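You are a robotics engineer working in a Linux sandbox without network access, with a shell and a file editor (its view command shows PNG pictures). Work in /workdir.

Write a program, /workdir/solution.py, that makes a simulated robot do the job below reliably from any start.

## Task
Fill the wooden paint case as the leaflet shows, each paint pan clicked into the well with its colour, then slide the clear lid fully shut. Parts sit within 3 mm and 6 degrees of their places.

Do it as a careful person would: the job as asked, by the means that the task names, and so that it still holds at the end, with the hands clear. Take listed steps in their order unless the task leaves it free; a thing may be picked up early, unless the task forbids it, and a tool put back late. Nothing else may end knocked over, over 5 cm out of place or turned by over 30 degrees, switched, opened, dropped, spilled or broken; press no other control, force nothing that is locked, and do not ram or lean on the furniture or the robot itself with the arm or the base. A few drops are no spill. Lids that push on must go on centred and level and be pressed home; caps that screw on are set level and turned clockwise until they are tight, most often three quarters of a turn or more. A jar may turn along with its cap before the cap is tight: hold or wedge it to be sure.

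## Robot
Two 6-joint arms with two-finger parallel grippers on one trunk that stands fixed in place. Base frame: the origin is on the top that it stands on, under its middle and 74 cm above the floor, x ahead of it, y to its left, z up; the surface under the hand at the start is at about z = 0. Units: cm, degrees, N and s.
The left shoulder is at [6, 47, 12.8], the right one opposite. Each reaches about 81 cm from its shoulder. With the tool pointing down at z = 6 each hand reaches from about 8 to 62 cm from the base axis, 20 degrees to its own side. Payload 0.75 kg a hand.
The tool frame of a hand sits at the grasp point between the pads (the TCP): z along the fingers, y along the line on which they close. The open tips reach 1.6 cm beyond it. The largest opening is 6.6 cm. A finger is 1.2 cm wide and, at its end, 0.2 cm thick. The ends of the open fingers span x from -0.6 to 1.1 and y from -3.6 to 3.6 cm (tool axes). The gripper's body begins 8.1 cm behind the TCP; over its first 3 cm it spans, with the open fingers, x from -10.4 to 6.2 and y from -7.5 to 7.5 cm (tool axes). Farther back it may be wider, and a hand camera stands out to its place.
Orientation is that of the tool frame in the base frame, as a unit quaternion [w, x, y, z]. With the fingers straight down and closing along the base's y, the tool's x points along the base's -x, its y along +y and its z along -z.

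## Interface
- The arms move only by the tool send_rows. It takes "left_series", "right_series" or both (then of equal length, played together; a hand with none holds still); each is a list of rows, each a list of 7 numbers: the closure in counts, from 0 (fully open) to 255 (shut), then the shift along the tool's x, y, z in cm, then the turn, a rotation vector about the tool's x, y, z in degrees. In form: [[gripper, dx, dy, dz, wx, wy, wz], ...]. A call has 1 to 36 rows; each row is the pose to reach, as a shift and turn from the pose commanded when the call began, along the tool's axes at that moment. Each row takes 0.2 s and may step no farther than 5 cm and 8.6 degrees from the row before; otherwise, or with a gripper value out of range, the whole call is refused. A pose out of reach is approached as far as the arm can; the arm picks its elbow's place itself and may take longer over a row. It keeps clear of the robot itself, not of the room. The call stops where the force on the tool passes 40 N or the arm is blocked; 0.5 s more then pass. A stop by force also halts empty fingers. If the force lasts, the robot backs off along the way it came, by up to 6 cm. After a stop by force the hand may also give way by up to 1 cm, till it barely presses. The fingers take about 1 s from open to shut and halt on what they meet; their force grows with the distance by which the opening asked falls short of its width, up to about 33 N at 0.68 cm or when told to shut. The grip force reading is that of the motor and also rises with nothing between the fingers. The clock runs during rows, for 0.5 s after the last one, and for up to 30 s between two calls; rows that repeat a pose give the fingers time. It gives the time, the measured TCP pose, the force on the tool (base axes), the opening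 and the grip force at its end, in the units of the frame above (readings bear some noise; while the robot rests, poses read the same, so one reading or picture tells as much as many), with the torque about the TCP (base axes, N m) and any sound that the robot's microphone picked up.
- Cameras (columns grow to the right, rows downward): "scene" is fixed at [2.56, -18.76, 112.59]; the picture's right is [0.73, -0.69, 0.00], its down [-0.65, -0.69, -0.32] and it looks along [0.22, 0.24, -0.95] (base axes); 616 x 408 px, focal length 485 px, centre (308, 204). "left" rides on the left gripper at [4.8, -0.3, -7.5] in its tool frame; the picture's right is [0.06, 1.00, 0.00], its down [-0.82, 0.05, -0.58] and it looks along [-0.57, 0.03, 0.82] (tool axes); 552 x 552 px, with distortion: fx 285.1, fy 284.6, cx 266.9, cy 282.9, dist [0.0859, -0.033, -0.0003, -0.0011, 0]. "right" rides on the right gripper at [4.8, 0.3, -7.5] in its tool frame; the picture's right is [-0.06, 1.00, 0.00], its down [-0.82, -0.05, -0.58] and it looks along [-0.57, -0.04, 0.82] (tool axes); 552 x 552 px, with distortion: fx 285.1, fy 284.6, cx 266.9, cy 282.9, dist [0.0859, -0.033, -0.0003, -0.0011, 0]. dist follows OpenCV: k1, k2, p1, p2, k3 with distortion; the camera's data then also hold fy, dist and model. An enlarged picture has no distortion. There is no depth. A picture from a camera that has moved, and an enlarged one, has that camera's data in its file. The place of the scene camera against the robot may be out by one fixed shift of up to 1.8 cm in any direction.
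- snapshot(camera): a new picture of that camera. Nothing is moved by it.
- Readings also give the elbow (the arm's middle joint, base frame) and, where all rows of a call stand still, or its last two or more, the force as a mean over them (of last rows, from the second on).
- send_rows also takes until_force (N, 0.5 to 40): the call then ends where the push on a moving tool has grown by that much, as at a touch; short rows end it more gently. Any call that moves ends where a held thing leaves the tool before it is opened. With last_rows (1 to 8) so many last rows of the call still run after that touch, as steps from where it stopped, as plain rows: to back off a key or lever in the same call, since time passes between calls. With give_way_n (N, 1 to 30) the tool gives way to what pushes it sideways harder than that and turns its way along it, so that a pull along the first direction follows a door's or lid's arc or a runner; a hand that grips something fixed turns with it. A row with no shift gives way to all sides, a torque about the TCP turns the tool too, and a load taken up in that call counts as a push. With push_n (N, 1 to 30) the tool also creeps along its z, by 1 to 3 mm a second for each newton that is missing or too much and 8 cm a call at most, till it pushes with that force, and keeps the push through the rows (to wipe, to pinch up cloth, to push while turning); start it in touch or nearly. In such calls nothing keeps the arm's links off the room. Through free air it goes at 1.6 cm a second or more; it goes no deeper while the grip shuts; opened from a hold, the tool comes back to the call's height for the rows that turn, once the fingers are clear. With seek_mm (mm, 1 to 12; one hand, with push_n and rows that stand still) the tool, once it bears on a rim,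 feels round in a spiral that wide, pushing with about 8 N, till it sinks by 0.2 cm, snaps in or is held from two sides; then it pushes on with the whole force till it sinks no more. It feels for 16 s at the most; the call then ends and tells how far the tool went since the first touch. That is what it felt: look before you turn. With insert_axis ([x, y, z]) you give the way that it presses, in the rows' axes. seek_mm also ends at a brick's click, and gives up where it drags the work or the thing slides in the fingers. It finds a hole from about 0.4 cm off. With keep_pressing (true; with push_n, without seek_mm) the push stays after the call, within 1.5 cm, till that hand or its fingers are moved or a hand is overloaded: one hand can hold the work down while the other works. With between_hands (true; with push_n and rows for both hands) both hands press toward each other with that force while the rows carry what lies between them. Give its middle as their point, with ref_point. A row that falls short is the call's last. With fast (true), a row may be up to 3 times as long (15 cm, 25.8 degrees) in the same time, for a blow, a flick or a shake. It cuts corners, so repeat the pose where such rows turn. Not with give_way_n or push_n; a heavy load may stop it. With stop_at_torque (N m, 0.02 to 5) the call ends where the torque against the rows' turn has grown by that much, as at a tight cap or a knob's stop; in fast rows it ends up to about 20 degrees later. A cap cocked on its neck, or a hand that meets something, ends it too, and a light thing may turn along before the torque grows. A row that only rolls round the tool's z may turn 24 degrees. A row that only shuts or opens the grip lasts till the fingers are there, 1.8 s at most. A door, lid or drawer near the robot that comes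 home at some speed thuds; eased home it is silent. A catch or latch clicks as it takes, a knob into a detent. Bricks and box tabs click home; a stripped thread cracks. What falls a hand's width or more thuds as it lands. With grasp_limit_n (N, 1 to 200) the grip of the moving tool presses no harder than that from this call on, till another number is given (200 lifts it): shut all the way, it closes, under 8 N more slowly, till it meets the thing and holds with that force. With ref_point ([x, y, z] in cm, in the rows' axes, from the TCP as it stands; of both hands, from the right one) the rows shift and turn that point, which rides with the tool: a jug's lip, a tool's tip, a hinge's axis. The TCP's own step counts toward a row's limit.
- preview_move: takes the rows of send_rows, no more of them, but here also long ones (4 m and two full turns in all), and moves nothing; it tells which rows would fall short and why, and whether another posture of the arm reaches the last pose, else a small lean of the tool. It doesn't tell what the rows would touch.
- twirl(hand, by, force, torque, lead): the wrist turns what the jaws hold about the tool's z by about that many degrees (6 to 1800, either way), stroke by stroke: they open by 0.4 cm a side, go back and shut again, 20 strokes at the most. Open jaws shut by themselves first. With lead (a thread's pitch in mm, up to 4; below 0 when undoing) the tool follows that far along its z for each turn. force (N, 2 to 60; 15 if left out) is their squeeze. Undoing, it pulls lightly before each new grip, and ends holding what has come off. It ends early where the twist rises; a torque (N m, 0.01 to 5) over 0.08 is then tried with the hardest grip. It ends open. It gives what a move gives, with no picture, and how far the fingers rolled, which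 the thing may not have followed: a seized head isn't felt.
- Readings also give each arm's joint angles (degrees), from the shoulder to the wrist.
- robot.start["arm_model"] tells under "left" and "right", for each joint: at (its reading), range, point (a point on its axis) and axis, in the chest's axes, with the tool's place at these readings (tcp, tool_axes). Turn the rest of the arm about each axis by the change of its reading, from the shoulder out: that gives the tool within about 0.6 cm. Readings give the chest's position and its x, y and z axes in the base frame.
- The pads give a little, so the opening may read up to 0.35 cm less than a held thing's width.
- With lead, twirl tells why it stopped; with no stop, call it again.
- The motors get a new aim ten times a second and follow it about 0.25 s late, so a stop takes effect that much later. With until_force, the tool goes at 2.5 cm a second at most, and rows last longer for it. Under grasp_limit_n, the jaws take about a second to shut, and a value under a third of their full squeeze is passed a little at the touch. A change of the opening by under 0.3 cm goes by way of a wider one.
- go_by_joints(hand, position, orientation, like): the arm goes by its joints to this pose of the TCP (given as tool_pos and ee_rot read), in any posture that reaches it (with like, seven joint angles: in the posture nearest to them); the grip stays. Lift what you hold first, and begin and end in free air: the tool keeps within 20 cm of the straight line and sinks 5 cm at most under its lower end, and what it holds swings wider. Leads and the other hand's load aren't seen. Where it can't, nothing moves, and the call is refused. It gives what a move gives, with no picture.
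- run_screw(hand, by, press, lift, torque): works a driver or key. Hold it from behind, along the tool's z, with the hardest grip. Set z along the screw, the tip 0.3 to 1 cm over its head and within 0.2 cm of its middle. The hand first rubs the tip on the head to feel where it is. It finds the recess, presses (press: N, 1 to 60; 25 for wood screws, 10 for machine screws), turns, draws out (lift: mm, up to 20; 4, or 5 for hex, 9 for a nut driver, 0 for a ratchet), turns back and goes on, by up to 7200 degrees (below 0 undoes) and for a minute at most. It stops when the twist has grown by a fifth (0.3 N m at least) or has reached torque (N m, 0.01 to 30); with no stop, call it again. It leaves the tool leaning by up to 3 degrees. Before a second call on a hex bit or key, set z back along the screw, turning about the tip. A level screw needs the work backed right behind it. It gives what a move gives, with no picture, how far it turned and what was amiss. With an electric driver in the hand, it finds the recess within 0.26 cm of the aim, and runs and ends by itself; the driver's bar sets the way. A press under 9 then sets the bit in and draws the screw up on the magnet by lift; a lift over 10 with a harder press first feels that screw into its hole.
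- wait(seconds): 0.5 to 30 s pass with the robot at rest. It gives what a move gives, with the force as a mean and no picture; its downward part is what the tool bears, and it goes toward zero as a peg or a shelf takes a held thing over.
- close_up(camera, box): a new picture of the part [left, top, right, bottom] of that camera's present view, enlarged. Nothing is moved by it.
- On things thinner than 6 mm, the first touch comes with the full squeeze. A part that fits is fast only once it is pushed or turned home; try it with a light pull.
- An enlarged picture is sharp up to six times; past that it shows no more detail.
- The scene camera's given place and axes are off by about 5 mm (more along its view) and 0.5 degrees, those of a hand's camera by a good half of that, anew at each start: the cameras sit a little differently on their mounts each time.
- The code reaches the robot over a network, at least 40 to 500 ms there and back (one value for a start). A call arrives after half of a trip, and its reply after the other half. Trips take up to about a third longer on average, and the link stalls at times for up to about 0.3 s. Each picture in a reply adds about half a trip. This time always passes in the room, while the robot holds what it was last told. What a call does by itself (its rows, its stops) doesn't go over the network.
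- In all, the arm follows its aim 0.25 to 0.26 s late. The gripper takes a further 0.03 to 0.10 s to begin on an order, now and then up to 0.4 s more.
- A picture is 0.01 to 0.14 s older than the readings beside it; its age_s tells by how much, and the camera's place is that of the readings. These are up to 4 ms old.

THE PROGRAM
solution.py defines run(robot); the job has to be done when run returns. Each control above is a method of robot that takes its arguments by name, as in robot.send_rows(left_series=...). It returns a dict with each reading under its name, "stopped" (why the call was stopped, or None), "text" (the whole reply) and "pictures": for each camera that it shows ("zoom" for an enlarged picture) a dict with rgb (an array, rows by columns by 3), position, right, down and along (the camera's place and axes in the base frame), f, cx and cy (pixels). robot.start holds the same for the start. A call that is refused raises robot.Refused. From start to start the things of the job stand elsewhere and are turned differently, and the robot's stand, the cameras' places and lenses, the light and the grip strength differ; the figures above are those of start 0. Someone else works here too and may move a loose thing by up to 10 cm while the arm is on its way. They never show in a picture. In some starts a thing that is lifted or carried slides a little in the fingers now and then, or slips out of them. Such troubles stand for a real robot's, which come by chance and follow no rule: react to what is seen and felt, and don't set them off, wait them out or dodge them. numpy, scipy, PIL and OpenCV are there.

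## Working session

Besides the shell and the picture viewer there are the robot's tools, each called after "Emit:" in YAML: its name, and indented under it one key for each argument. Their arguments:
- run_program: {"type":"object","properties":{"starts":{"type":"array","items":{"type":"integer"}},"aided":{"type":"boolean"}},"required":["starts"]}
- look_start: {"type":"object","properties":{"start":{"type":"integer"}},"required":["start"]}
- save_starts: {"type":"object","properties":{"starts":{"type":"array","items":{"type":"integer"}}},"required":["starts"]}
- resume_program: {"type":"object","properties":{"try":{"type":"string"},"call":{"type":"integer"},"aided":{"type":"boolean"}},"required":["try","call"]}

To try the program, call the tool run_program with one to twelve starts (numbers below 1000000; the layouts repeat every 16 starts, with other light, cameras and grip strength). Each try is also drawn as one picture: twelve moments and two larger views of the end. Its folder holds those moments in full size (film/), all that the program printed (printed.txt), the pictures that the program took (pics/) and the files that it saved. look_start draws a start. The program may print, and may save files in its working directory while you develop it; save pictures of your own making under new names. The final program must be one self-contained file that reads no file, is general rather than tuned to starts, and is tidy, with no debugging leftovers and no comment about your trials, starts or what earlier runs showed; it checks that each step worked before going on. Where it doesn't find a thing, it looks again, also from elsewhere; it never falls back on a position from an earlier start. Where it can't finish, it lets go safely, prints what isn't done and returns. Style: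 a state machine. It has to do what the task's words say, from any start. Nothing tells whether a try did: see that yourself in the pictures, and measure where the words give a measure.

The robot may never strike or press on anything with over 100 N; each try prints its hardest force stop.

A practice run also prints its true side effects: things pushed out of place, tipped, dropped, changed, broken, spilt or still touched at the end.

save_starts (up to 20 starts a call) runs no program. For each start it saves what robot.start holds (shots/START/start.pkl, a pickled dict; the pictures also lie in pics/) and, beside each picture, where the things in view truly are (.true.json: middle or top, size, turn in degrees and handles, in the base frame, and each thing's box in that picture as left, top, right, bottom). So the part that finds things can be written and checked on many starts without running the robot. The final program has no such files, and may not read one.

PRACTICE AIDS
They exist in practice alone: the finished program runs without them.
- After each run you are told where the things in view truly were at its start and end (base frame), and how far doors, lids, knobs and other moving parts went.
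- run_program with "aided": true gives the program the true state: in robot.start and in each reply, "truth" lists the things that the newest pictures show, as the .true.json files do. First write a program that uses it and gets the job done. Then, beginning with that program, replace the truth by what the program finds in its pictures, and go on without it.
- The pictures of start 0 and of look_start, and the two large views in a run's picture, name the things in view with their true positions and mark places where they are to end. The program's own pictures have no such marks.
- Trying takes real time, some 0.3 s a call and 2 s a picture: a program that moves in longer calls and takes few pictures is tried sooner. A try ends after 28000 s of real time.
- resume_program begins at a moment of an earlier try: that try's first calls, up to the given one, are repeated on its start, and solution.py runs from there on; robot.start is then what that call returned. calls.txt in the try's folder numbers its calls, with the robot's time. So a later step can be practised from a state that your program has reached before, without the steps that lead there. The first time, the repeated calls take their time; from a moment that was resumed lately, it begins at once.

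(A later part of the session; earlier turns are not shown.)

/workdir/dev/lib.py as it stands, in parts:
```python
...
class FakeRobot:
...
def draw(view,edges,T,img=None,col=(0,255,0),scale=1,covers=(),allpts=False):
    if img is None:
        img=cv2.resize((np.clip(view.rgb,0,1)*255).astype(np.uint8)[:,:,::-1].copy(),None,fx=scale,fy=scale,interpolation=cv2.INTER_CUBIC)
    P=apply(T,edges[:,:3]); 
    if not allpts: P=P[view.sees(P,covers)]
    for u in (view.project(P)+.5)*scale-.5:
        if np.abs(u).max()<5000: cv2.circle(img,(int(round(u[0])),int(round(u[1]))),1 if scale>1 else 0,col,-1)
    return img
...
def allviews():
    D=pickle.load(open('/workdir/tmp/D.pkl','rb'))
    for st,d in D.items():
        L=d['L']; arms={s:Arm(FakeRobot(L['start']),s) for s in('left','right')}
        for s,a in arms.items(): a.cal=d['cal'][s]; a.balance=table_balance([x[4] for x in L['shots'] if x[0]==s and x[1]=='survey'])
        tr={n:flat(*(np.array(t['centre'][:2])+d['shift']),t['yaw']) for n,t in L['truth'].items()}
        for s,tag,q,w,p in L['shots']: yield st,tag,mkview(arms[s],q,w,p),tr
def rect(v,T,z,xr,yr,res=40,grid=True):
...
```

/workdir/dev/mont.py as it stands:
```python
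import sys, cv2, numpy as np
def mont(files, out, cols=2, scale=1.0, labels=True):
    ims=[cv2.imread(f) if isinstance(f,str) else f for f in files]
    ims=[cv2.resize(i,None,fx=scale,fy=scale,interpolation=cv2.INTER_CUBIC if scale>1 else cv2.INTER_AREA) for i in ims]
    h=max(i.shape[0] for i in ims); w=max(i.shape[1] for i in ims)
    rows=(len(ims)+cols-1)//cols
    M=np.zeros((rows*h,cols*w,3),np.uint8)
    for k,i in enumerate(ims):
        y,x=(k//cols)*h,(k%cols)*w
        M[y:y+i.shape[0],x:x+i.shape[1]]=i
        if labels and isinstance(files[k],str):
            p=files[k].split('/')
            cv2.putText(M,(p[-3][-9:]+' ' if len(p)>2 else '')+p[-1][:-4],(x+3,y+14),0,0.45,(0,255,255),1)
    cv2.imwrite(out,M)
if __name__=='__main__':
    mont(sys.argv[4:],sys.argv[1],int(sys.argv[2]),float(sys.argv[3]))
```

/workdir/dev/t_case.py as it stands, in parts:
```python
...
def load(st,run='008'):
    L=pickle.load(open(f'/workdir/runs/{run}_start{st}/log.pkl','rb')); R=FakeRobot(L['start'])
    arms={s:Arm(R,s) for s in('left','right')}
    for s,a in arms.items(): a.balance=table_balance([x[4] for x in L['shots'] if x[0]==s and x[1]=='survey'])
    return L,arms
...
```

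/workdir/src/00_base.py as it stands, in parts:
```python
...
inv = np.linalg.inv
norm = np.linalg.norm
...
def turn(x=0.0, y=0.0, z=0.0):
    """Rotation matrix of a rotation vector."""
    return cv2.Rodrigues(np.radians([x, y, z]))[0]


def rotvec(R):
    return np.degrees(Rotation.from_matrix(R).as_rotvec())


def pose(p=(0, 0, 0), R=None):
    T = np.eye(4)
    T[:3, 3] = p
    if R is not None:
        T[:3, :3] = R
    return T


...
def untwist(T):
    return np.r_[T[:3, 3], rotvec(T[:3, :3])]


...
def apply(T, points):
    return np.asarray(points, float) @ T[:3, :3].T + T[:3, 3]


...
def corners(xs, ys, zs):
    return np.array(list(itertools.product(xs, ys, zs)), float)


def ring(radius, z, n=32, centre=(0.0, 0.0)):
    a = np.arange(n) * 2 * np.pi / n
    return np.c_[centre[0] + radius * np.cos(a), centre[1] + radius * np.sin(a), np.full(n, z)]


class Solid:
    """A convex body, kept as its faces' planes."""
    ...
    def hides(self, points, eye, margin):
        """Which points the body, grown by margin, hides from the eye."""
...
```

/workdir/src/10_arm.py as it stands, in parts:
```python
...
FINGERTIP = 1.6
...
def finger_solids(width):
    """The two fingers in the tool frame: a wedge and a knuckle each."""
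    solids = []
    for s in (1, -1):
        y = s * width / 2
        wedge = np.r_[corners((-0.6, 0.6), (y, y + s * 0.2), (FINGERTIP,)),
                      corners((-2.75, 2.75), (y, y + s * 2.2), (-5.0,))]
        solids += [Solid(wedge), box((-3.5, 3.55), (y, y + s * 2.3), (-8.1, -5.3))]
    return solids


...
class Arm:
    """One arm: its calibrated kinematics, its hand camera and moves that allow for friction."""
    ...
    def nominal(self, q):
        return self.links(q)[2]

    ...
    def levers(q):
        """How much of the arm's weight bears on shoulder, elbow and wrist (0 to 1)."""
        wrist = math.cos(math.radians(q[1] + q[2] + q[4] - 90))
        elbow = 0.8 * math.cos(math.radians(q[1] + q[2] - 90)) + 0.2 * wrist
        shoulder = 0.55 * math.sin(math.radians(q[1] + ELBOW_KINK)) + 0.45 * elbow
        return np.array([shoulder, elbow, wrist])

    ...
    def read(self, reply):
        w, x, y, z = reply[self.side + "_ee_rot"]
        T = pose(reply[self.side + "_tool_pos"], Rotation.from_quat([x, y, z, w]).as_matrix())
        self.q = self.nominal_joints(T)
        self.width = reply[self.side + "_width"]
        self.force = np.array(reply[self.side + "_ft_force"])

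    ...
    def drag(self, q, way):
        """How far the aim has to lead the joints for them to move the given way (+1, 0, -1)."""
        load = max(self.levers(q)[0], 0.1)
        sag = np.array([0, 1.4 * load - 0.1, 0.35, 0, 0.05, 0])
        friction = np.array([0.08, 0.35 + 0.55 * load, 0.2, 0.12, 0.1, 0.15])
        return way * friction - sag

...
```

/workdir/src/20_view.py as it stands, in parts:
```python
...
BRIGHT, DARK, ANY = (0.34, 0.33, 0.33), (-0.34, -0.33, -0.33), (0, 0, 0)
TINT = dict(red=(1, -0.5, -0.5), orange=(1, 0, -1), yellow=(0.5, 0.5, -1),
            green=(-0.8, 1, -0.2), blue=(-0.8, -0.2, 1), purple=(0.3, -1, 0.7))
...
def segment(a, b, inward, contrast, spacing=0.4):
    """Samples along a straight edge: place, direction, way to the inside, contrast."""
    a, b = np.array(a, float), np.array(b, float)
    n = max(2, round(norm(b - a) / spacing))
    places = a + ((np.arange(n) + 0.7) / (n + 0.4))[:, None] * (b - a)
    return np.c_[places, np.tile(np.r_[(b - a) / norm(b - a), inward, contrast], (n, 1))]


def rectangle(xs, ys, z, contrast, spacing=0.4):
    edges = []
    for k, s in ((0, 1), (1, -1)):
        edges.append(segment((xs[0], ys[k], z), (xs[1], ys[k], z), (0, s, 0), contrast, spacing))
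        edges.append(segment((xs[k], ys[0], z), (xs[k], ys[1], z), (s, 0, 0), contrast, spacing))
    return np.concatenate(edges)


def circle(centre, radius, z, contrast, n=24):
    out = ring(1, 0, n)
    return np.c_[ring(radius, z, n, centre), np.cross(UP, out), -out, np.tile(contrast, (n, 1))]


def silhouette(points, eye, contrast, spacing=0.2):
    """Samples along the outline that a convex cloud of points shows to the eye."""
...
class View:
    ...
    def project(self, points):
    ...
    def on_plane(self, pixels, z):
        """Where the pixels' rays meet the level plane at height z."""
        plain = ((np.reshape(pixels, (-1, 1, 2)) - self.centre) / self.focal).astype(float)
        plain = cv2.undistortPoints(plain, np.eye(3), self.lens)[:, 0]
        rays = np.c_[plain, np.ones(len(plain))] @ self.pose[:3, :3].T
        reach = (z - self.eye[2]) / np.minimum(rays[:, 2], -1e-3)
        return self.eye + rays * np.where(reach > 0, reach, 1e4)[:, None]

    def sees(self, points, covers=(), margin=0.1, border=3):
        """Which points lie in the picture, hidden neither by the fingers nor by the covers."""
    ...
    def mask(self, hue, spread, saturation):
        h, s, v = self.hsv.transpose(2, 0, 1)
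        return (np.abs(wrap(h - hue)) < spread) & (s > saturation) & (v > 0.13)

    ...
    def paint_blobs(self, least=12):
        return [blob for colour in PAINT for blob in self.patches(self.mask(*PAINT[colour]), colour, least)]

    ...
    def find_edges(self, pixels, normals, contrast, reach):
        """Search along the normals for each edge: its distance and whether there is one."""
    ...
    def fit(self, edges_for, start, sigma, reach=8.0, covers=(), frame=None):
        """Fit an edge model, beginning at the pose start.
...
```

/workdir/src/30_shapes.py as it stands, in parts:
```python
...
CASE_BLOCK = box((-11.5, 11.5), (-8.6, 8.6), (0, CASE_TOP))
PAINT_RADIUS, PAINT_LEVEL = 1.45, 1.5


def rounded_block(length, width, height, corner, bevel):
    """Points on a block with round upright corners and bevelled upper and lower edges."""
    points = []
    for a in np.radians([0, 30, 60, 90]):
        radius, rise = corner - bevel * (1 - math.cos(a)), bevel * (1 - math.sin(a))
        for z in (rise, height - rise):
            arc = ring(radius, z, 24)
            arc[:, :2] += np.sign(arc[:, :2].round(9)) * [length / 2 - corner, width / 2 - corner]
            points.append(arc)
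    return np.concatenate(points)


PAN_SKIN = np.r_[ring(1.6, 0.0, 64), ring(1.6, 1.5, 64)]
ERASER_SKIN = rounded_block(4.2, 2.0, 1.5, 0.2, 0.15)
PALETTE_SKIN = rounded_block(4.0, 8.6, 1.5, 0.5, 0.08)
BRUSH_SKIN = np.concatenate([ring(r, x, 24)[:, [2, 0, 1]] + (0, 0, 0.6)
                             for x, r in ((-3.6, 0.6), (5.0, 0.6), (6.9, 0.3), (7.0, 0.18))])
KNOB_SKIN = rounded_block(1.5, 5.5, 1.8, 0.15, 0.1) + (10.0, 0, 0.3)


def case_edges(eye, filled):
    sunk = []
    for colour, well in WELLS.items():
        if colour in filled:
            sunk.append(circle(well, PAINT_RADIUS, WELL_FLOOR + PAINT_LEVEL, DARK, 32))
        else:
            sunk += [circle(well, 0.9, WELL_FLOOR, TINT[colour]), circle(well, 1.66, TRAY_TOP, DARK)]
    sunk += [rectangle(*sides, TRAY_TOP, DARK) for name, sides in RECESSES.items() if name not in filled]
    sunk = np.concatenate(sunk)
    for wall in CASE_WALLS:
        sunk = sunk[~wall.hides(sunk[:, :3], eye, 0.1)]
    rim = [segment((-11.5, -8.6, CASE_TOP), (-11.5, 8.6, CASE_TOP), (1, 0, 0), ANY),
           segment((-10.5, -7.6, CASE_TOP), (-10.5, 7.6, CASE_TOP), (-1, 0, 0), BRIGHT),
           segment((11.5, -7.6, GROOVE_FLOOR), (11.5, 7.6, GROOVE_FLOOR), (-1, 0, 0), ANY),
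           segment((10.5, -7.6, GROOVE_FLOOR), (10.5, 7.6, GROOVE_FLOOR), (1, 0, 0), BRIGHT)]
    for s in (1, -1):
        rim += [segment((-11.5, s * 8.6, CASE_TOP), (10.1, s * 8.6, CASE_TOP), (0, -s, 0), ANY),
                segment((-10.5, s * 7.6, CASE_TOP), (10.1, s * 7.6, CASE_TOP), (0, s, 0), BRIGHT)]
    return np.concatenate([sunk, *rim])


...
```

```bash
cd /workdir && python3 - <<'EOF'
import re
s=open('src/30_shapes.py').read()
i=s.index('PAINT_RADIUS, PAINT_LEVEL'); j=s.index('def case_edges')
new='''PAINT_RADIUS, PAINT_LEVEL = 1.45, 1.5
LID_TOP, KNOB_X = 0.3, 10.0


def rounded_block(length, width, height, corner, bevel):
    """Points on a block with round upright corners and bevelled upper and lower edges."""
    points = []
    for a in np.radians([0, 30, 60, 90]):
        radius, rise = corner - bevel * (1 - math.cos(a)), bevel * (1 - math.sin(a))
        for z in (rise, height - rise):
            arc = ring(radius, z, 24)
            arc[:, :2] += np.sign(arc[:, :2].round(9)) * [length / 2 - corner, width / 2 - corner]
            points.append(arc)
    return np.concatenate(points)


PAN_SKIN = np.r_[ring(1.6, 0.0, 64), ring(1.6, 1.5, 64)]
ERASER_SKIN = rounded_block(4.2, 2.0, 1.5, 0.2, 0.15)
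PALETTE_SKIN = rounded_block(4.0, 8.6, 1.5, 0.5, 0.08)
BRUSH_SKIN = np.concatenate([ring(r, x, 24)[:, [2, 0, 1]] + (0, 0, 0.6)
                             for x, r in ((-3.7, 0.6), (5.2, 0.6), (6.9, 0.3), (7.0, 0.18))])
KNOB_SKIN = rounded_block(1.5, 5.5, 1.8, 0.15, 0.1) + (KNOB_X, 0, LID_TOP)


def pan_edges(colour):
    return lambda eye: circle((0, 0), PAINT_RADIUS, PAINT_LEVEL, TINT[colour], 48)


def eraser_edges(eye):
    return silhouette(ERASER_SKIN, eye, (1, -1, 0))


def brush_edges(eye):
    return silhouette(BRUSH_SKIN, eye, TINT["red"])


def palette_edges(eye):
    edges = [rectangle((-1.72, 1.72), ys, 1.5, DARK, 0.25, 0.3) for ys in ((-4.02, -0.15), (0.15, 4.02))]
    return np.concatenate([*edges, silhouette(PALETTE_SKIN, eye, ANY, 0.3)])


def lid_edges(eye):
    outer = rectangle((-9.67, 10.32), (-7.2, 7.2), LID_TOP, TINT["blue"], 0.4, 0.5)
    inner = rectangle((-9.37, 10.02), (-6.9, 6.9), LID_TOP, -np.array(TINT["blue"]), 0.4, 0.4)
    frame = np.r_[outer, inner]
    frame = frame[~Solid(KNOB_SKIN[::3]).hides(frame[:, :3], eye, 0.1)]
    return np.r_[frame, silhouette(KNOB_SKIN, eye, TINT["orange"], 0.25)]


'''
open('src/30_shapes.py','w').write(s[:i]+new+s[j:])
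s=open('src/20_view.py').read()
i=s.index('def rectangle'); j=s.index('def circle')
new='''def rectangle(xs, ys, z, contrast, spacing=0.4, corner=0.0):
    edges = []
    for k, s in ((0, 1), (1, -1)):
        edges.append(segment((xs[0] + corner, ys[k], z), (xs[1] - corner, ys[k], z), (0, s, 0),
                             contrast, spacing))
        edges.append(segment((xs[k], ys[0] + corner, z), (xs[k], ys[1] - corner, z), (s, 0, 0),
                             contrast, spacing))
    return np.concatenate(edges)


'''
open('src/20_view.py','w').write(s[:i]+new+s[j:])
s=open('src/10_arm.py').read()
s=s.replace("corners((-0.6, 0.6), (y, y + s * 0.2), (FINGERTIP,))","corners((-0.35, 0.85), (y, y + s * 0.2), (FINGERTIP,))").replace("corners((-2.75, 2.75), (y, y + s * 2.2), (-5.0,))","corners((-2.5, 2.8), (y, y + s * 2.2), (-5.0,))")
s=s.replace("sag = np.array([0, 1.4 * load - 0.1, 0.35, 0, 0.05, 0])","sag = np.array([0, 1.4 * load + 0.07, 0.4, 0, 0.05, 0])").replace("0.35 + 0.55 * load, 0.2,","0.35 + 0.55 * load, 0.35,")
open('src/10_arm.py','w').write(s)
EOF
cat > dev/t_geo.py <<'EOF'
exec(open('/workdir/dev/lib.py').read())
def model(tag):
    if 'pan' in tag: return pan_edges(tag.split()[0])
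    return dict(eraser=eraser_edges,brush=brush_edges,palette=palette_edges,lid=lid_edges)[tag.split()[-1]]
def resid(v,ef,T):
    e=ef(apply(inv(T),v.eye)); e=e[v.sees(apply(T,e[:,:3]))]; P=e[:,:3]; px=v.project(apply(T,P))
    al=v.project(apply(T,P+.01*e[:,3:6]))-px; ins=v.project(apply(T,P+.01*e[:,6:9]/norm(e[:,6:9],axis=1)[:,None]))-px
    n=al[:,::-1]*[-1,1]/norm(al,axis=1)[:,None]; n*=np.where((n*ins).sum(1)<0,-1,1)[:,None]
    off,f=v.find_edges(px,n,e[:,9:],3.); return e[f],off[f],(off/((n*ins).sum(1)*100))[f]
if __name__=='__main__':
  ims=[]
  for st,tag,v,tr in allviews():
    if tag in('survey','case'): continue
    ef=model(tag); f=v.fit(ef,tr[tag],[.5,.5,.03,.1,.1,3],8); e,o,c=resid(v,ef,f.pose)
    extra=''
    if 'lid' in tag:
        g={}
        for ei,ci in zip(e,c):
            key=('y',abs(round(ei[1],2))) if abs(ei[3])>.999 and ei[2]==.3 else ('x',round(ei[0],2)) if abs(ei[4])>.999 and ei[2]==.3 and ei[9]!=1 else ('knob',int(np.sign(ei[6])) if abs(ei[4])>.9 else 'y%d'%np.sign(ei[7]))
            g.setdefault(key,[]).append(ci)
        extra={k:float(np.median(x).round(3)) for k,x in sorted(g.items(),key=str) if len(x)>3}
    print(st,tag[:12],untwist(inv(tr[tag])@f.pose),round(f.score,2),f.count,'med px',np.median(o).round(2),'mad',np.median(np.abs(o-np.median(o))).round(2),extra)
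    if 'pan' not in tag:
        c=v.project(apply(f.pose,[[0,0,.7]]))[0]*2; r=330 if 'lid' in tag or 'brush' in tag else 200
        im=draw(v,ef(apply(inv(f.pose),v.eye)),f.pose,scale=2); ims.append(cv2.resize(cv2.getRectSubPix(im,(2*r,2*r),(float(c[0]),float(c[1]))),(400,400),interpolation=cv2.INTER_AREA))
  mont(ims,'/workdir/tmp/a.png',5,1)
EOF
python3 dev/t_geo.py
```

```text
4 mixing palet [ 0.    0.07  0.02  0.02 -0.   -0.03] 0.98 182 med px -0.1 mad 0.21 
4 mixing palet [-0.02  0.08  0.03 -0.   -0.03 -0.07] 0.87 161 med px -0.22 mad 0.23 
4 paint brush [-0.02 -0.02 -0.03 -0.    0.    0.46] 0.94 112 med px 0.64 mad 0.11 
4 paint brush [ 0.01  0.04 -0.03  0.    0.01  0.22] 0.62 74 med px 0.62 mad 0.4 
4 eraser [ 0.02  0.01 -0.01 -0.01  0.    0.4 ] 1.0 73 med px 0.14 mad 0.18 
4 eraser [ 0.01  0.04 -0.02  0.01 -0.    0.18] 0.99 72 med px 0.38 mad 0.21 
4 clear slidin [-0.08 -0.05  0.02 -0.02 -0.02  0.59] 0.9 142 med px -0.22 mad 0.3 {('knob', 'y-1'): -0.052, ('knob', 'y1'): -0.025, ('knob', -1): -0.025, ('knob', 1): -0.072, ('x', np.float64(10.02)): -0.006, ('x', np.float64(10.32)): 0.006, ('y', np.float64(6.9)): 0.006, ('y', np.float64(7.2)): -0.018}
4 clear slidin [-0.1  -0.02  0.01 -0.01  0.09  0.4 ] 0.83 235 med px -0.04 mad 0.28 {('knob', 'y-1'): -0.078, ('knob', 'y1'): -0.007, ('knob', -1): -0.092, ('knob', 1): -0.098, ('x', np.float64(-9.37)): 0.046, ('x', np.float64(-9.67)): -0.077, ('x', np.float64(10.02)): -0.003, ('x', np.float64(10.32)): 0.002, ('y', np.float64(6.9)): 0.007, ('y', np.float64(7.2)): -0.006}
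4 yellow paint [ 0.08  0.09 -0.01 -0.01 -0.    0.  ] 1.0 48 med px 0.27 mad 0.13 
4 yellow paint [ 0.07  0.06 -0.01  0.   -0.01  0.  ] 1.0 48 med px 0.25 mad 0.13 
4 red paint pa [ 0.   -0.06 -0.01 -0.01 -0.    0.  ] 1.0 48 med px 0.27 mad 0.14 
4 red paint pa [-0.   -0.07 -0.02 -0.01  0.01  0.  ] 1.0 48 med px 0.36 mad 0.12 
4 blue paint p [-0.04  0.08 -0.01  0.    0.    0.  ] 1.0 48 med px 0.16 mad 0.11 
4 blue paint p [-0.03  0.07 -0.01 -0.    0.    0.  ] 1.0 48 med px 0.14 mad 0.07 
4 green paint  [ 0.06  0.04 -0.02 -0.01  0.01  0.  ] 1.0 48 med px 0.37 mad 0.14 
4 green paint  [ 0.03  0.05 -0.02 -0.01 -0.    0.  ] 1.0 48 med px 0.34 mad 0.12 
9 mixing palet [ 0.09  0.01  0.04  0.01 -0.03  0.41] 0.91 164 med px -0.21 mad 0.24 
9 mixing palet [ 0.05  0.02 -0.02  0.02 -0.    0.18] 1.0 173 med px 0.02 mad 0.27 
9 paint brush [-0.19  0.07 -0.02 -0.    0.   -0.09] 0.84 101 med px 0.49 mad 0.16 
9 paint brush [-0.03  0.03 -0.02 -0.    0.01 -0.16] 0.9 109 med px 0.54 mad 0.21 
9 clear slidin [-0.23 -0.08 -0.02  0.02 -0.01  0.79] 0.94 260 med px -0.06 mad 0.25 {('knob', 'y-1'): -0.06, ('knob', 'y1'): -0.039, ('knob', -1): -0.043, ('knob', 1): -0.082, ('x', np.float64(-9.37)): 0.087, ('x', np.float64(-9.67)): -0.019, ('x', np.float64(10.02)): -0.006, ('x', np.float64(10.32)): 0.005, ('y', np.float64(6.9)): 0.006, ('y', np.float64(7.2)): -0.004}
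9 clear slidin [-0.2  -0.02 -0.06  0.01  0.01  0.77] 0.87 236 med px -0.03 mad 0.38 {('knob', 'y-1'): -0.06, ('knob', 'y1'): -0.033, ('knob', -1): -0.026, ('knob', 1): -0.141, ('x', np.float64(-9.37)): 0.112, ('x', np.float64(-9.67)): -0.035, ('x', np.float64(10.02)): 0.002, ('x', np.float64(10.32)): 0.018, ('y', np.float64(6.9)): 0.012, ('y', np.float64(7.2)): -0.001}
9 yellow paint [-0.14  0.15 -0.02  0.01 -0.    0.  ] 1.0 48 med px 0.39 mad 0.16 
9 yellow paint [-0.17  0.16 -0.02  0.    0.01  0.  ] 1.0 48 med px 0.25 mad 0.12 
9 red paint pa [-0.09 -0.08 -0.01  0.    0.    0.  ] 1.0 48 med px 0.18 mad 0.09 
9 red paint pa [-0.14 -0.02 -0.02 -0.    0.01  0.  ] 1.0 48 med px 0.32 mad 0.12 
9 blue paint p [-0.06  0.13 -0.    0.   -0.    0.  ] 1.0 48 med px 0.1 mad 0.1 
9 blue paint p [-0.1   0.16 -0.01  0.    0.    0.  ] 1.0 48 med px 0.09 mad 0.06 
9 green paint  [-0.22 -0.15 -0.02 -0.    0.01  0.  ] 1.0 48 med px 0.57 mad 0.13 
9 green paint  [-0.19 -0.19 -0.02 -0.01 -0.    0.  ] 1.0 48 med px 0.53 mad 0.2 
10 paint brush [ 0.04 -0.11 -0.02 -0.    0.01  0.43] 0.75 83 med px 0.79 mad 0.25 
10 paint brush [ 0.02 -0.09 -0.02  0.    0.02  0.25] 0.54 66 med px 0.48 mad 0.48 
10 eraser [-0.06  0.07 -0.01 -0.    0.    0.68] 1.0 73 med px 0.1 mad 0.15 
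10 eraser [-0.02  0.09 -0.02  0.01 -0.   -0.07] 0.97 72 med px 0.37 mad 0.17 
10 clear slidin [-0.09  0.11  0.05  0.05  0.02 -0.24] 0.86 237 med px -0.16 mad 0.3 {('knob', 'y-1'): -0.031, ('knob', 'y1'): -0.057, ('knob', -1): -0.04, ('knob', 1): -0.127, ('x', np.float64(-9.37)): 0.023, ('x', np.float64(-9.67)): -0.092, ('x', np.float64(10.02)): 0.005, ('x', np.float64(10.32)): 0.002, ('y', np.float64(6.9)): 0.002, ('y', np.float64(7.2)): -0.014}
10 clear slidin [-0.07  0.08 -0.    0.01 -0.   -0.22] 0.98 202 med px -0.06 mad 0.14 {('knob', 'y-1'): -0.015, ('knob', 'y1'): -0.049, ('knob', -1): -0.007, ('knob', 1): -0.02, ('x', np.float64(10.02)): -0.01, ('x', np.float64(10.32)): -0.011, ('y', np.float64(6.9)): 0.003, ('y', np.float64(7.2)): 0.002}
10 yellow paint [-0.04  0.14 -0.02  0.01 -0.01  0.  ] 1.0 48 med px 0.37 mad 0.1 
10 yellow paint [-0.09  0.17 -0.02  0.01  0.    0.  ] 1.0 48 med px 0.4 mad 0.15 
10 red paint pa [-0.05  0.04 -0.02  0.01  0.    0.  ] 1.0 48 med px 0.33 mad 0.12 
10 red paint pa [-0.05  0.08 -0.02 -0.    0.01  0.  ] 1.0 48 med px 0.33 mad 0.1 
10 blue paint p [ 0.05  0.08  0.01 -0.   -0.   -0.  ] 1.0 48 med px -0.11 mad 0.11 
10 blue paint p [-0.03  0.05 -0.01 -0.    0.    0.  ] 1.0 48 med px 0.12 mad 0.13 
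```

```bash
cd /workdir && cat > dev/t_geo2.py <<'EOF'
exec(open('/workdir/dev/t_geo.py').read().split("if __name__")[0])
ims=[]
for st,tag,v,tr in allviews():
    if 'lid' in tag:
        f=v.fit(lid_edges,tr[tag],[.5,.5,.03,.1,.1,3],8)
        out=[]
        for a,b,inw in (((-11,-7,.3),(-11,7,.3),(1,0,0)),((10.95,-7,.3),(10.95,7,.3),(-1,0,0)),((-9,8,.3),(10,8,.3),(0,-1,0)),((-9,-8,.3),(10,-8,.3),(0,1,0))):
            try: e,o,c=resid(v,lambda eye:segment(a,b,inw,DARK),f.pose); out.append(np.median(c) if len(c)>5 else np.nan)
            except Exception as ex: out.append(np.nan)
        print(st,np.array(out),apply(inv(f.pose),v.eye))
    if tag=='survey' and len(ims)<18:
        h,s,val=v.hsv.transpose(2,0,1)
        im=(np.clip(v.rgb,0,1)*255).astype(np.uint8)[:,:,::-1].copy()
        if v.eye[2]<36: continue
        m=im.copy()//3; m[(s<.12)&(val>.4)]=(255,255,255); m[v.mask(32,12,.42)]=(0,100,255); m[(s>.16)&(s<.36)&(val>.4)&(abs(h-42)<20)]=(0,160,0)
        if len(ims)<18 and np.random.rand()<.45: ims+=[im,m]
mont(ims,'/workdir/tmp/a.png',6,.6)
EOF
python3 dev/t_geo2.py
```

```text
4 [  nan -0.04   nan -0.04] [ 6.44  4.47 16.59]
4 [-0.05 -0.05 -0.07 -0.05] [10.51 -0.17 16.78]
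9 [  nan -0.05 -0.08 -0.02] [ 8.68  3.99 16.61]
9 [ 0.02 -0.04 -0.04 -0.04] [ 9.57 -2.94 16.39]
10 [-0.05 -0.05 -0.09 -0.05] [ 9.2  -4.25 16.65]
10 [  nan -0.03 -0.07 -0.04] [ 2.09 -3.8  16.83]
```

View /workdir/tmp/a.png

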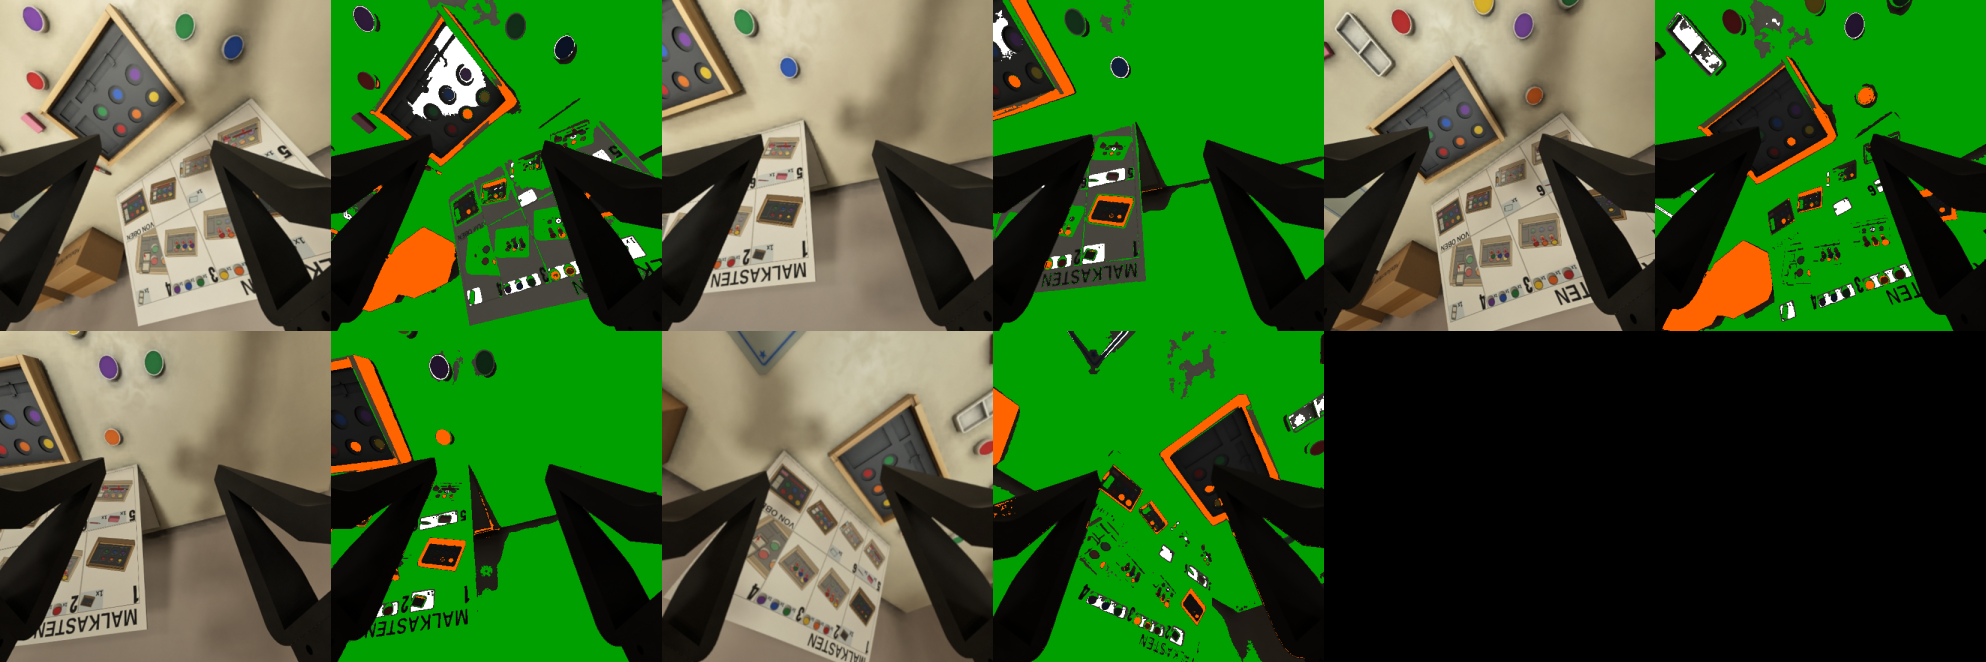

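```bash
cd /workdir && cat > dev/t_leaf.py <<'EOF'
exec(open('/workdir/dev/lib.py').read())
ims=[]
for st,tag,v,tr in allviews():
    if tag not in('survey','case'): continue
    F=tr['leaflet']@pose((0,-9.65,0),turn(x=90-27))
    P=apply(F,[[x,y,0] for x in np.linspace(-20,20,9) for y in np.linspace(1,29,7)])
    fr=v.sees(P).mean()
    if fr>.55: ims.append((fr,rect(v,F,0,(-23,23),(-2,32),20))); 
ims=[i for f,i in sorted(ims,key=lambda x:-x[0])]; print(len(ims))
mont(ims[:4],'/workdir/tmp/a.png',2,1)
EOF
python3 dev/t_leaf.py
```

```text
12
```

View /workdir/tmp/a.png

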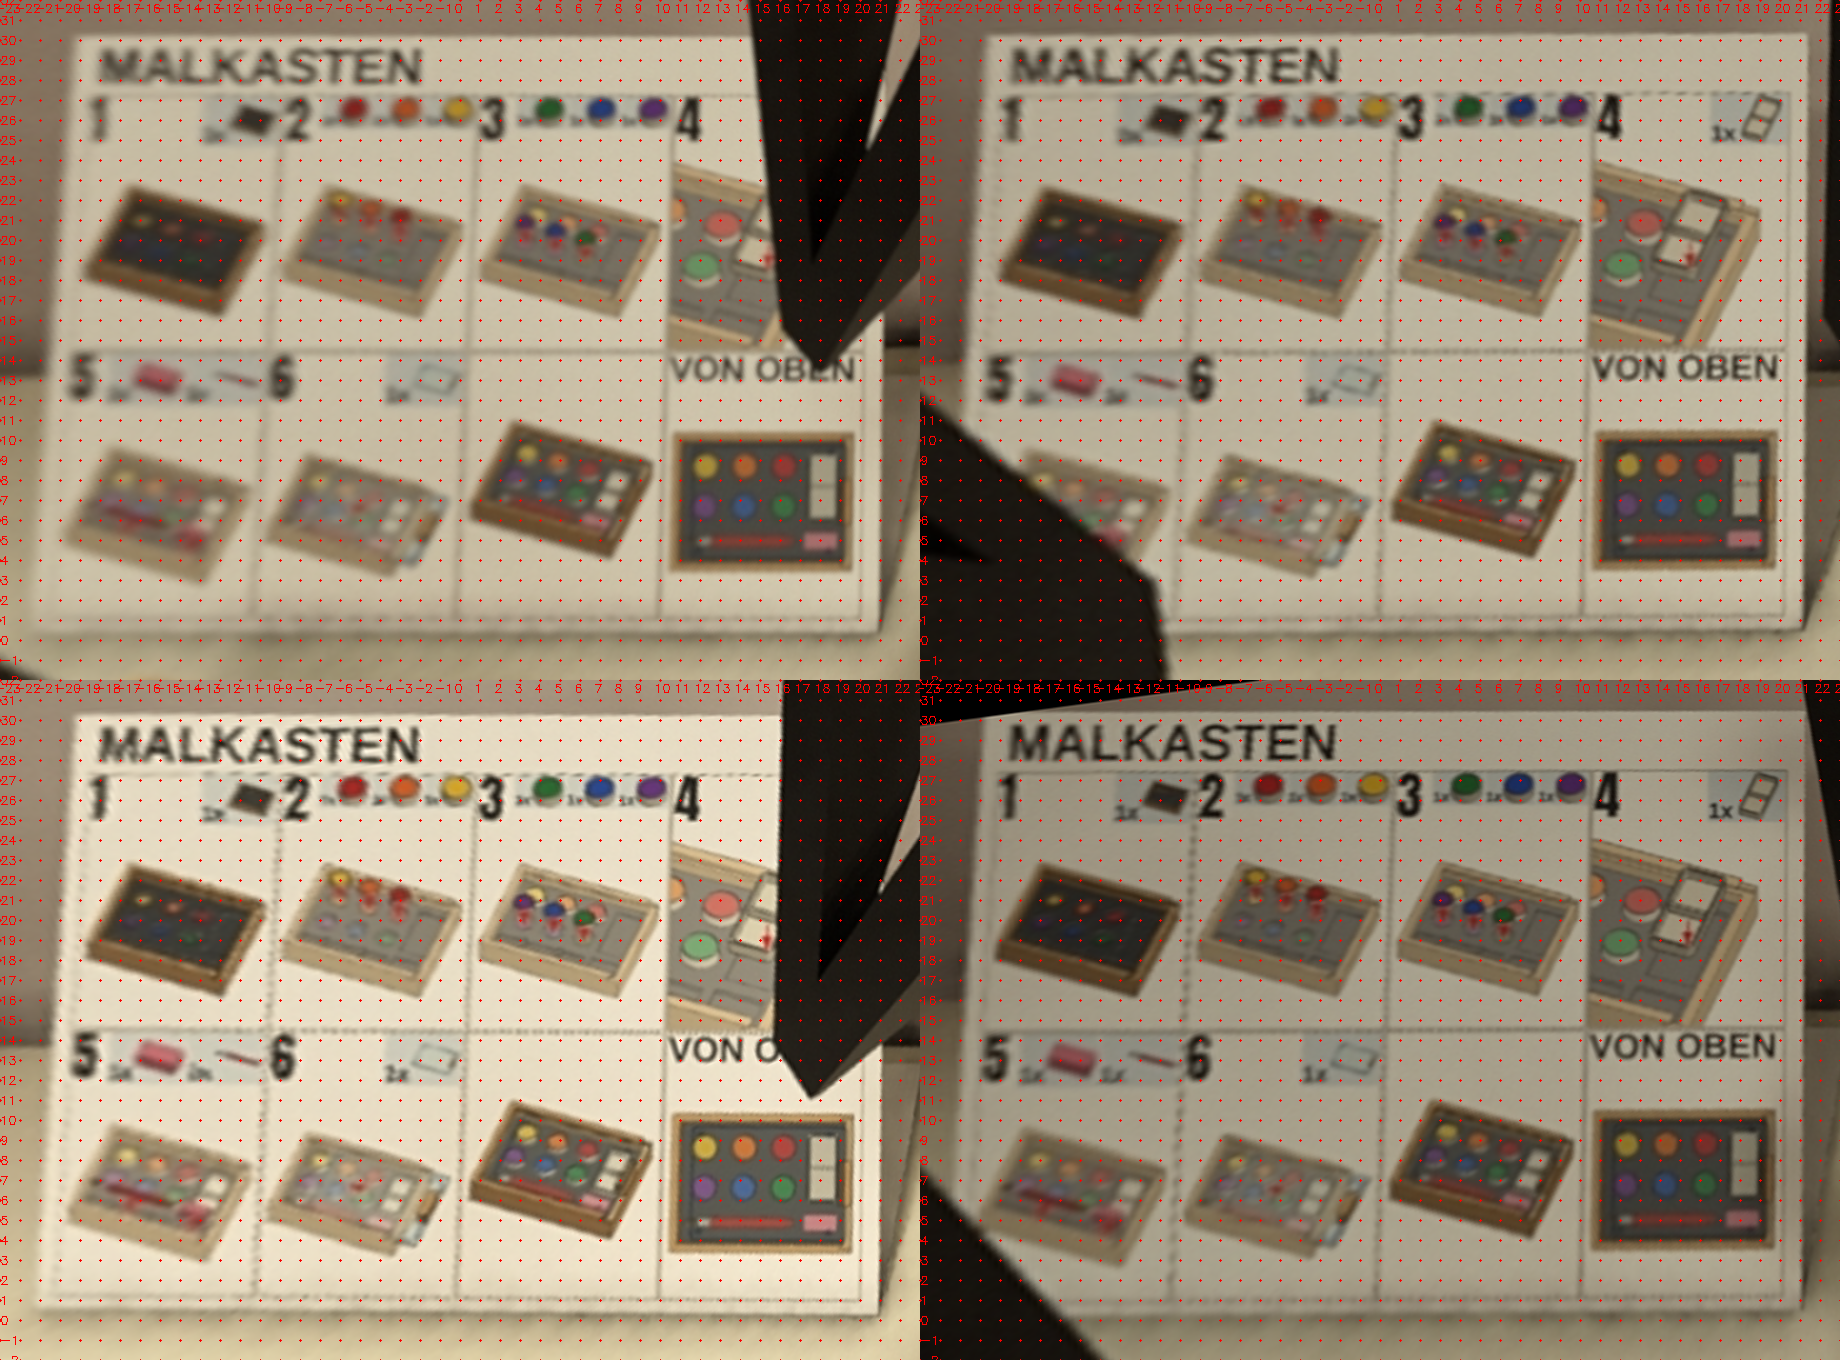

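```bash
cd /workdir && cat > dev/t_leaf2.py <<'EOF'
exec(open('/workdir/dev/lib.py').read())
M=[('red',-5.3,26.7),('orange',-2.7,26.7),('yellow',-.1,26.7),('green',4.5,26.7),('blue',7.1,26.7),('purple',9.7,26.7),('yellow',12.2,8.7),('orange',14.2,8.7),('red',16.2,8.7),('purple',12.2,6.7),('blue',14.2,6.7),('green',16.2,6.7),('green',12.1,18.7)]
F=pose((0,-9.65,0),turn(x=90-27)); P=apply(F,[[u-(1.0 if w>20 else 0),w,0] for c,u,w in M]); P[:6,1]+=1
V=[(v,tr['leaflet'],v.paint_blobs(6)) for st,tag,v,tr in allviews() if tag in('survey','case')]
for it,thr in enumerate((14,6,4)):
  for k,(c,_,_) in enumerate(M):
    A=np.zeros((3,3)); b=np.zeros(3); n=0; sz=[]; tot=0
    for v,T,bl in V:
        p=apply(T,P[k:k+1])
        if not v.sees(p)[0]: continue
        tot+=1; u=v.project(p)[0]; B=[x for x in bl if x.colour==c and norm(x.pixel-u)<thr]
        if not B: continue
        x=min(B,key=lambda x:norm(x.pixel-u)); Ti=inv(T); e=apply(Ti,v.eye); d=apply(Ti,v.on_plane(x.pixel,p[0,2]))[0]-e; 
        if norm(d)>200: continue
        d/=norm(d); Q=np.eye(3)-np.outer(d,d); A+=Q; b+=Q@e; n+=1; sz.append(np.sqrt(cv2.contourArea(x.outline)/np.pi)*norm(p[0]-v.eye)/285)
    if n>3: P[k]=np.linalg.solve(A,b)
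    if it==2: print(c,P[k],n,tot,np.percentile(sz,[5,50,95]))
EOF
python3 dev/t_leaf2.py; python3 - <<'EOF'
import json,glob
for s in range(16):
    T={}
    for f in glob.glob(f'/workdir/shots/{s}/**/*.true.json',recursive=True):
        d=json.load(open(f)); d=d if isinstance(d,list) else d.get('things',d)
        for t in d: T[t['name']]=t
    def g(k):
        for n,t in T.items():
            if k in n: return '(%.0f,%.0f,%d)'%(*t['centre'][:2],t['yaw'])
        return '-'
    print(s,' '.join(k[:3]+g(k) for k in('case','leaflet','carton','lid','palette','eraser','brush')),' '.join(g(k+' paint').rsplit(',',1)[0]+')' for k in('red','orange','yellow','green','blue','purple')))
EOF
```

```text
red [-6.43  3.46 23.36] 7 9 [0.26 0.54 0.59]
orange [-3.83  3.49 23.34] 8 9 [0.29 0.56 0.7 ]
yellow [-1.15  3.51 23.31] 10 11 [0.29 0.55 0.69]
green [ 3.57  3.54 23.3 ] 11 11 [0.36 0.48 0.68]
blue [ 6.28  3.55 23.32] 12 12 [0.32 0.5  0.66]
purple [ 8.97  3.56 23.31] 12 12 [0.3  0.48 0.64]
yellow [12.21 -5.45  7.5 ] 11 23 [0.21 0.47 0.56]
orange [14.14 -5.53  7.54] 15 22 [0.23 0.32 0.57]
red [16.11 -5.51  7.55] 13 21 [0.21 0.32 0.54]
purple [12.2  -6.61  5.97] 1 24 [0.29 0.29 0.29]
blue [14.19 -6.47  5.81] 16 26 [0.21 0.43 0.65]
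green [16.15 -6.49  5.82] 18 24 [0.27 0.34 0.6 ]
0 cas(38,21,89) lea- car(64,-75,-92) lid(34,-30,77) pal(28,1,92) era(12,-13,-67) bru(16,4,91) (20,34) (17,41) (58,33) (24,24) (37,39) (16,21)
1 cas(36,-1,-5) lea(61,2,-92) car- lid(35,-31,-137) pal(11,-23,45) era(19,-9,165) bru(18,7,-95) (25,14) (32,26) (34,20) (16,18) (11,1) (42,37)
2 cas(34,9,95) lea(61,9,-92) car(64,-75,-92) lid(34,-22,-95) pal(15,-16,177) era(7,-12,-4) bru(16,20,-70) (24,32) -) (39,32) (45,25) (19,39) (36,26)
3 cas(31,3,-92) lea(56,2,-89) car- lid(24,-39,73) pal(15,-20,-3) era(5,-23,-25) bru(15,-7,-106) (24,23) (28,30) -) (13,12) (9,-6) (35,24)
4 cas(34,4,-90) lea(61,4,-90) car- lid(38,-39,113) pal(20,-29,-32) era(25,-13,171) bru(39,-13,-165) (22,-4) (31,29) (22,20) (34,22) (42,26) (18,5)
5 cas(34,4,-90) lea(61,4,-91) car- lid(27,-31,84) pal(25,-13,-109) era(44,-13,-82) bru(22,1,-97) (47,7) (15,26) (21,25) (50,32) -) (17,2)
6 cas(38,5,-99) lea(61,7,-89) car- lid(35,-27,-100) pal(10,-25,69) era(15,5,99) bru(21,-16,-79) (31,23) (17,28) (26,36) (21,7) (10,20) (3,20)
7 cas(24,4,-90) lea(51,4,-89) car(54,-45,-88) lid(25,-25,-83) pal(-1,-22,11) era(2,-32,-7) bru(8,-11,-78) (29,32) (37,15) (12,3) (20,23) (37,-5) (34,22)
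8 cas(34,3,-78) lea(60,-1,-94) car- lid(29,-28,-164) pal(13,-7,24) era(8,-24,6) bru(14,18,86) (31,39) (43,24) (24,32) (36,30) (8,27) (13,6)
9 cas(37,3,-101) lea(61,3,-93) car- lid(30,-33,168) pal(19,5,-97) era(14,-2,66) bru(12,18,94) (22,12) (45,22) (29,24) (37,34) (23,25) (35,27)
10 cas(35,0,-92) lea(61,11,-89) car- lid(38,-26,-111) pal(12,-5,-127) era(20,-23,-148) bru(23,23,-9) (36,19) (15,12) (19,28) (45,20) (40,32) (34,26)
11 cas(36,5,-89) lea(61,-5,-89) car- lid(33,-25,-129) pal(23,5,7) era- bru(14,-5,93) (48,21) (5,10) (21,32) (22,27) (19,20) (41,23)
12 cas(34,4,-90) lea(61,5,-91) car- lid(41,-26,-87) pal(5,-15,141) era(17,-7,34) bru(23,-6,-91) (31,26) (13,9) (31,33) (22,21) (47,4) (18,4)
13 cas(31,11,-4) lea(56,6,-86) car(58,-40,-88) lid(30,-30,161) pal(7,-13,99) era(9,-1,98) bru(10,13,27) (19,31) (31,38) (22,43) (37,32) -) (22,-7)
14 cas(37,-6,-75) lea(60,-5,-91) car- lid(40,-33,-91) pal(23,-37,93) era(16,-24,-20) bru(19,-9,-98) (30,21) (17,11) (7,14) (38,30) (38,15) (13,-8)
15 cas(34,4,-91) lea(59,-2,-93) car- lid(37,-22,-94) pal(19,-25,-160) era(9,-6,43) bru(21,7,-86) (41,26) (24,24) (35,24) (13,8) (25,41) (48,32)Traceback (most recent call last):
  File "/workdir/dev/t_leaf2.py", line 17, in <module>
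    if it==2: print(c,P[k],n,tot,np.percentile(sz,[5,50,95]))
                                 ~~~~~~~~~~~~~^^^^^^^^^^^^^^
    return _quantile_unchecked(
        a, q, axis, out, overwrite_input, method, keepdims, weights)
    return _ureduce(a,
                    func=_quantile_ureduce_func,
    ...<5 lines>...
                    overwrite_input=overwrite_input,
                    method=method)
    r = func(a, **kwargs)
    result = _quantile(arr,
                       quantiles=q,
    ...<2 lines>...
                       out=out,
                       weights=wgt)
    slices_having_nans = np.isnan(arr[-1, ...])
                                  ~~~^^^^^^^^^
IndexError: index -1 is out of bounds for axis 0 with size 0
```

```bash
cd /workdir && python3 - <<'EOF'
exec(open('/workdir/dev/lib.py').read())
for st in (4,9,10):
  L=pickle.load(open(f'runs/008_start{st}/log.pkl','rb')); A={s:Arm(FakeRobot(L['start']),s) for s in('left','right')}
  for sd in A:
    rows=[]
    for side,q0,qt,aim,q,f,tq in L['lags']:
        if side!=sd: continue
        a=A[side]; T=a.nominal(q); J=np.array([np.r_[(a.nominal(q+d)[:3,3]-T[:3,3])/100,np.radians(rotvec(a.nominal(q+d)[:3,:3]@T[:3,:3].T))]/np.radians(.01) for d in .01*np.eye(6)])
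        rows.append(np.r_[J@np.r_[f,tq],np.radians(q-aim),a.levers(q)])
    R=np.array(rows); out=[]
    for j in range(6):
        X=np.c_[R[:,6+j],R[:,12+{1:0,2:1,4:2}.get(j,0)],np.ones(len(R))]; c=np.linalg.lstsq(X,R[:,j],rcond=None)[0]
        out.append(f'K={c[0]:.0f} g={c[1]:.1f} c={c[2]:.1f} res={np.std(R[:,j]-X@c):.2f}/{R[:,j].std():.2f}')
    print(st,sd,' | '.join(out))
EOF
```

```text
4 left K=13 g=0.4 c=-0.1 res=0.16/0.18 | K=37 g=1.7 c=-0.8 res=0.93/1.10 | K=320 g=-5.7 c=2.1 res=1.61/2.47 | K=11 g=0.2 c=-0.1 res=0.09/0.10 | K=2 g=-1.8 c=0.0 res=1.65/1.67 | K=3 g=-0.0 c=-0.0 res=0.03/0.03
4 right K=5 g=0.0 c=0.0 res=0.20/0.20 | K=-12 g=2.1 c=-0.4 res=0.89/1.00 | K=310 g=-13.0 c=8.2 res=1.93/3.01 | K=-16 g=-0.0 c=0.0 res=0.12/0.12 | K=-40 g=-3.7 c=0.5 res=2.18/2.25 | K=4 g=0.0 c=-0.0 res=0.03/0.04
9 left K=5 g=0.2 c=-0.1 res=0.21/0.22 | K=7 g=2.3 c=-0.7 res=1.24/1.32 | K=316 g=-9.9 c=5.8 res=1.44/2.98 | K=-15 g=0.2 c=-0.1 res=0.10/0.11 | K=-97 g=-1.6 c=0.3 res=1.89/1.97 | K=1 g=-0.0 c=0.0 res=0.03/0.03
9 right K=9 g=-0.2 c=0.1 res=0.22/0.23 | K=-69 g=2.1 c=0.2 res=1.03/1.32 | K=323 g=-13.0 c=7.6 res=1.81/3.51 | K=11 g=-0.1 c=0.0 res=0.10/0.10 | K=-337 g=0.9 c=0.1 res=2.30/2.77 | K=4 g=-0.0 c=0.0 res=0.03/0.03
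10 left K=4 g=0.3 c=-0.1 res=0.19/0.20 | K=-5 g=1.4 c=-0.2 res=1.09/1.13 | K=150 g=-7.9 c=5.3 res=2.35/2.81 | K=-1 g=0.2 c=-0.1 res=0.12/0.12 | K=-24 g=-3.1 c=0.1 res=1.99/2.04 | K=2 g=0.0 c=-0.0 res=0.04/0.04
10 right K=-17 g=0.0 c=0.0 res=0.20/0.21 | K=-21 g=1.7 c=-0.3 res=1.20/1.28 | K=156 g=-8.8 c=5.7 res=2.37/3.20 | K=21 g=0.1 c=-0.0 res=0.10/0.11 | K=-109 g=-3.6 c=0.4 res=2.18/2.43 | K=2 g=-0.0 c=0.0 res=0.03/0.04
```

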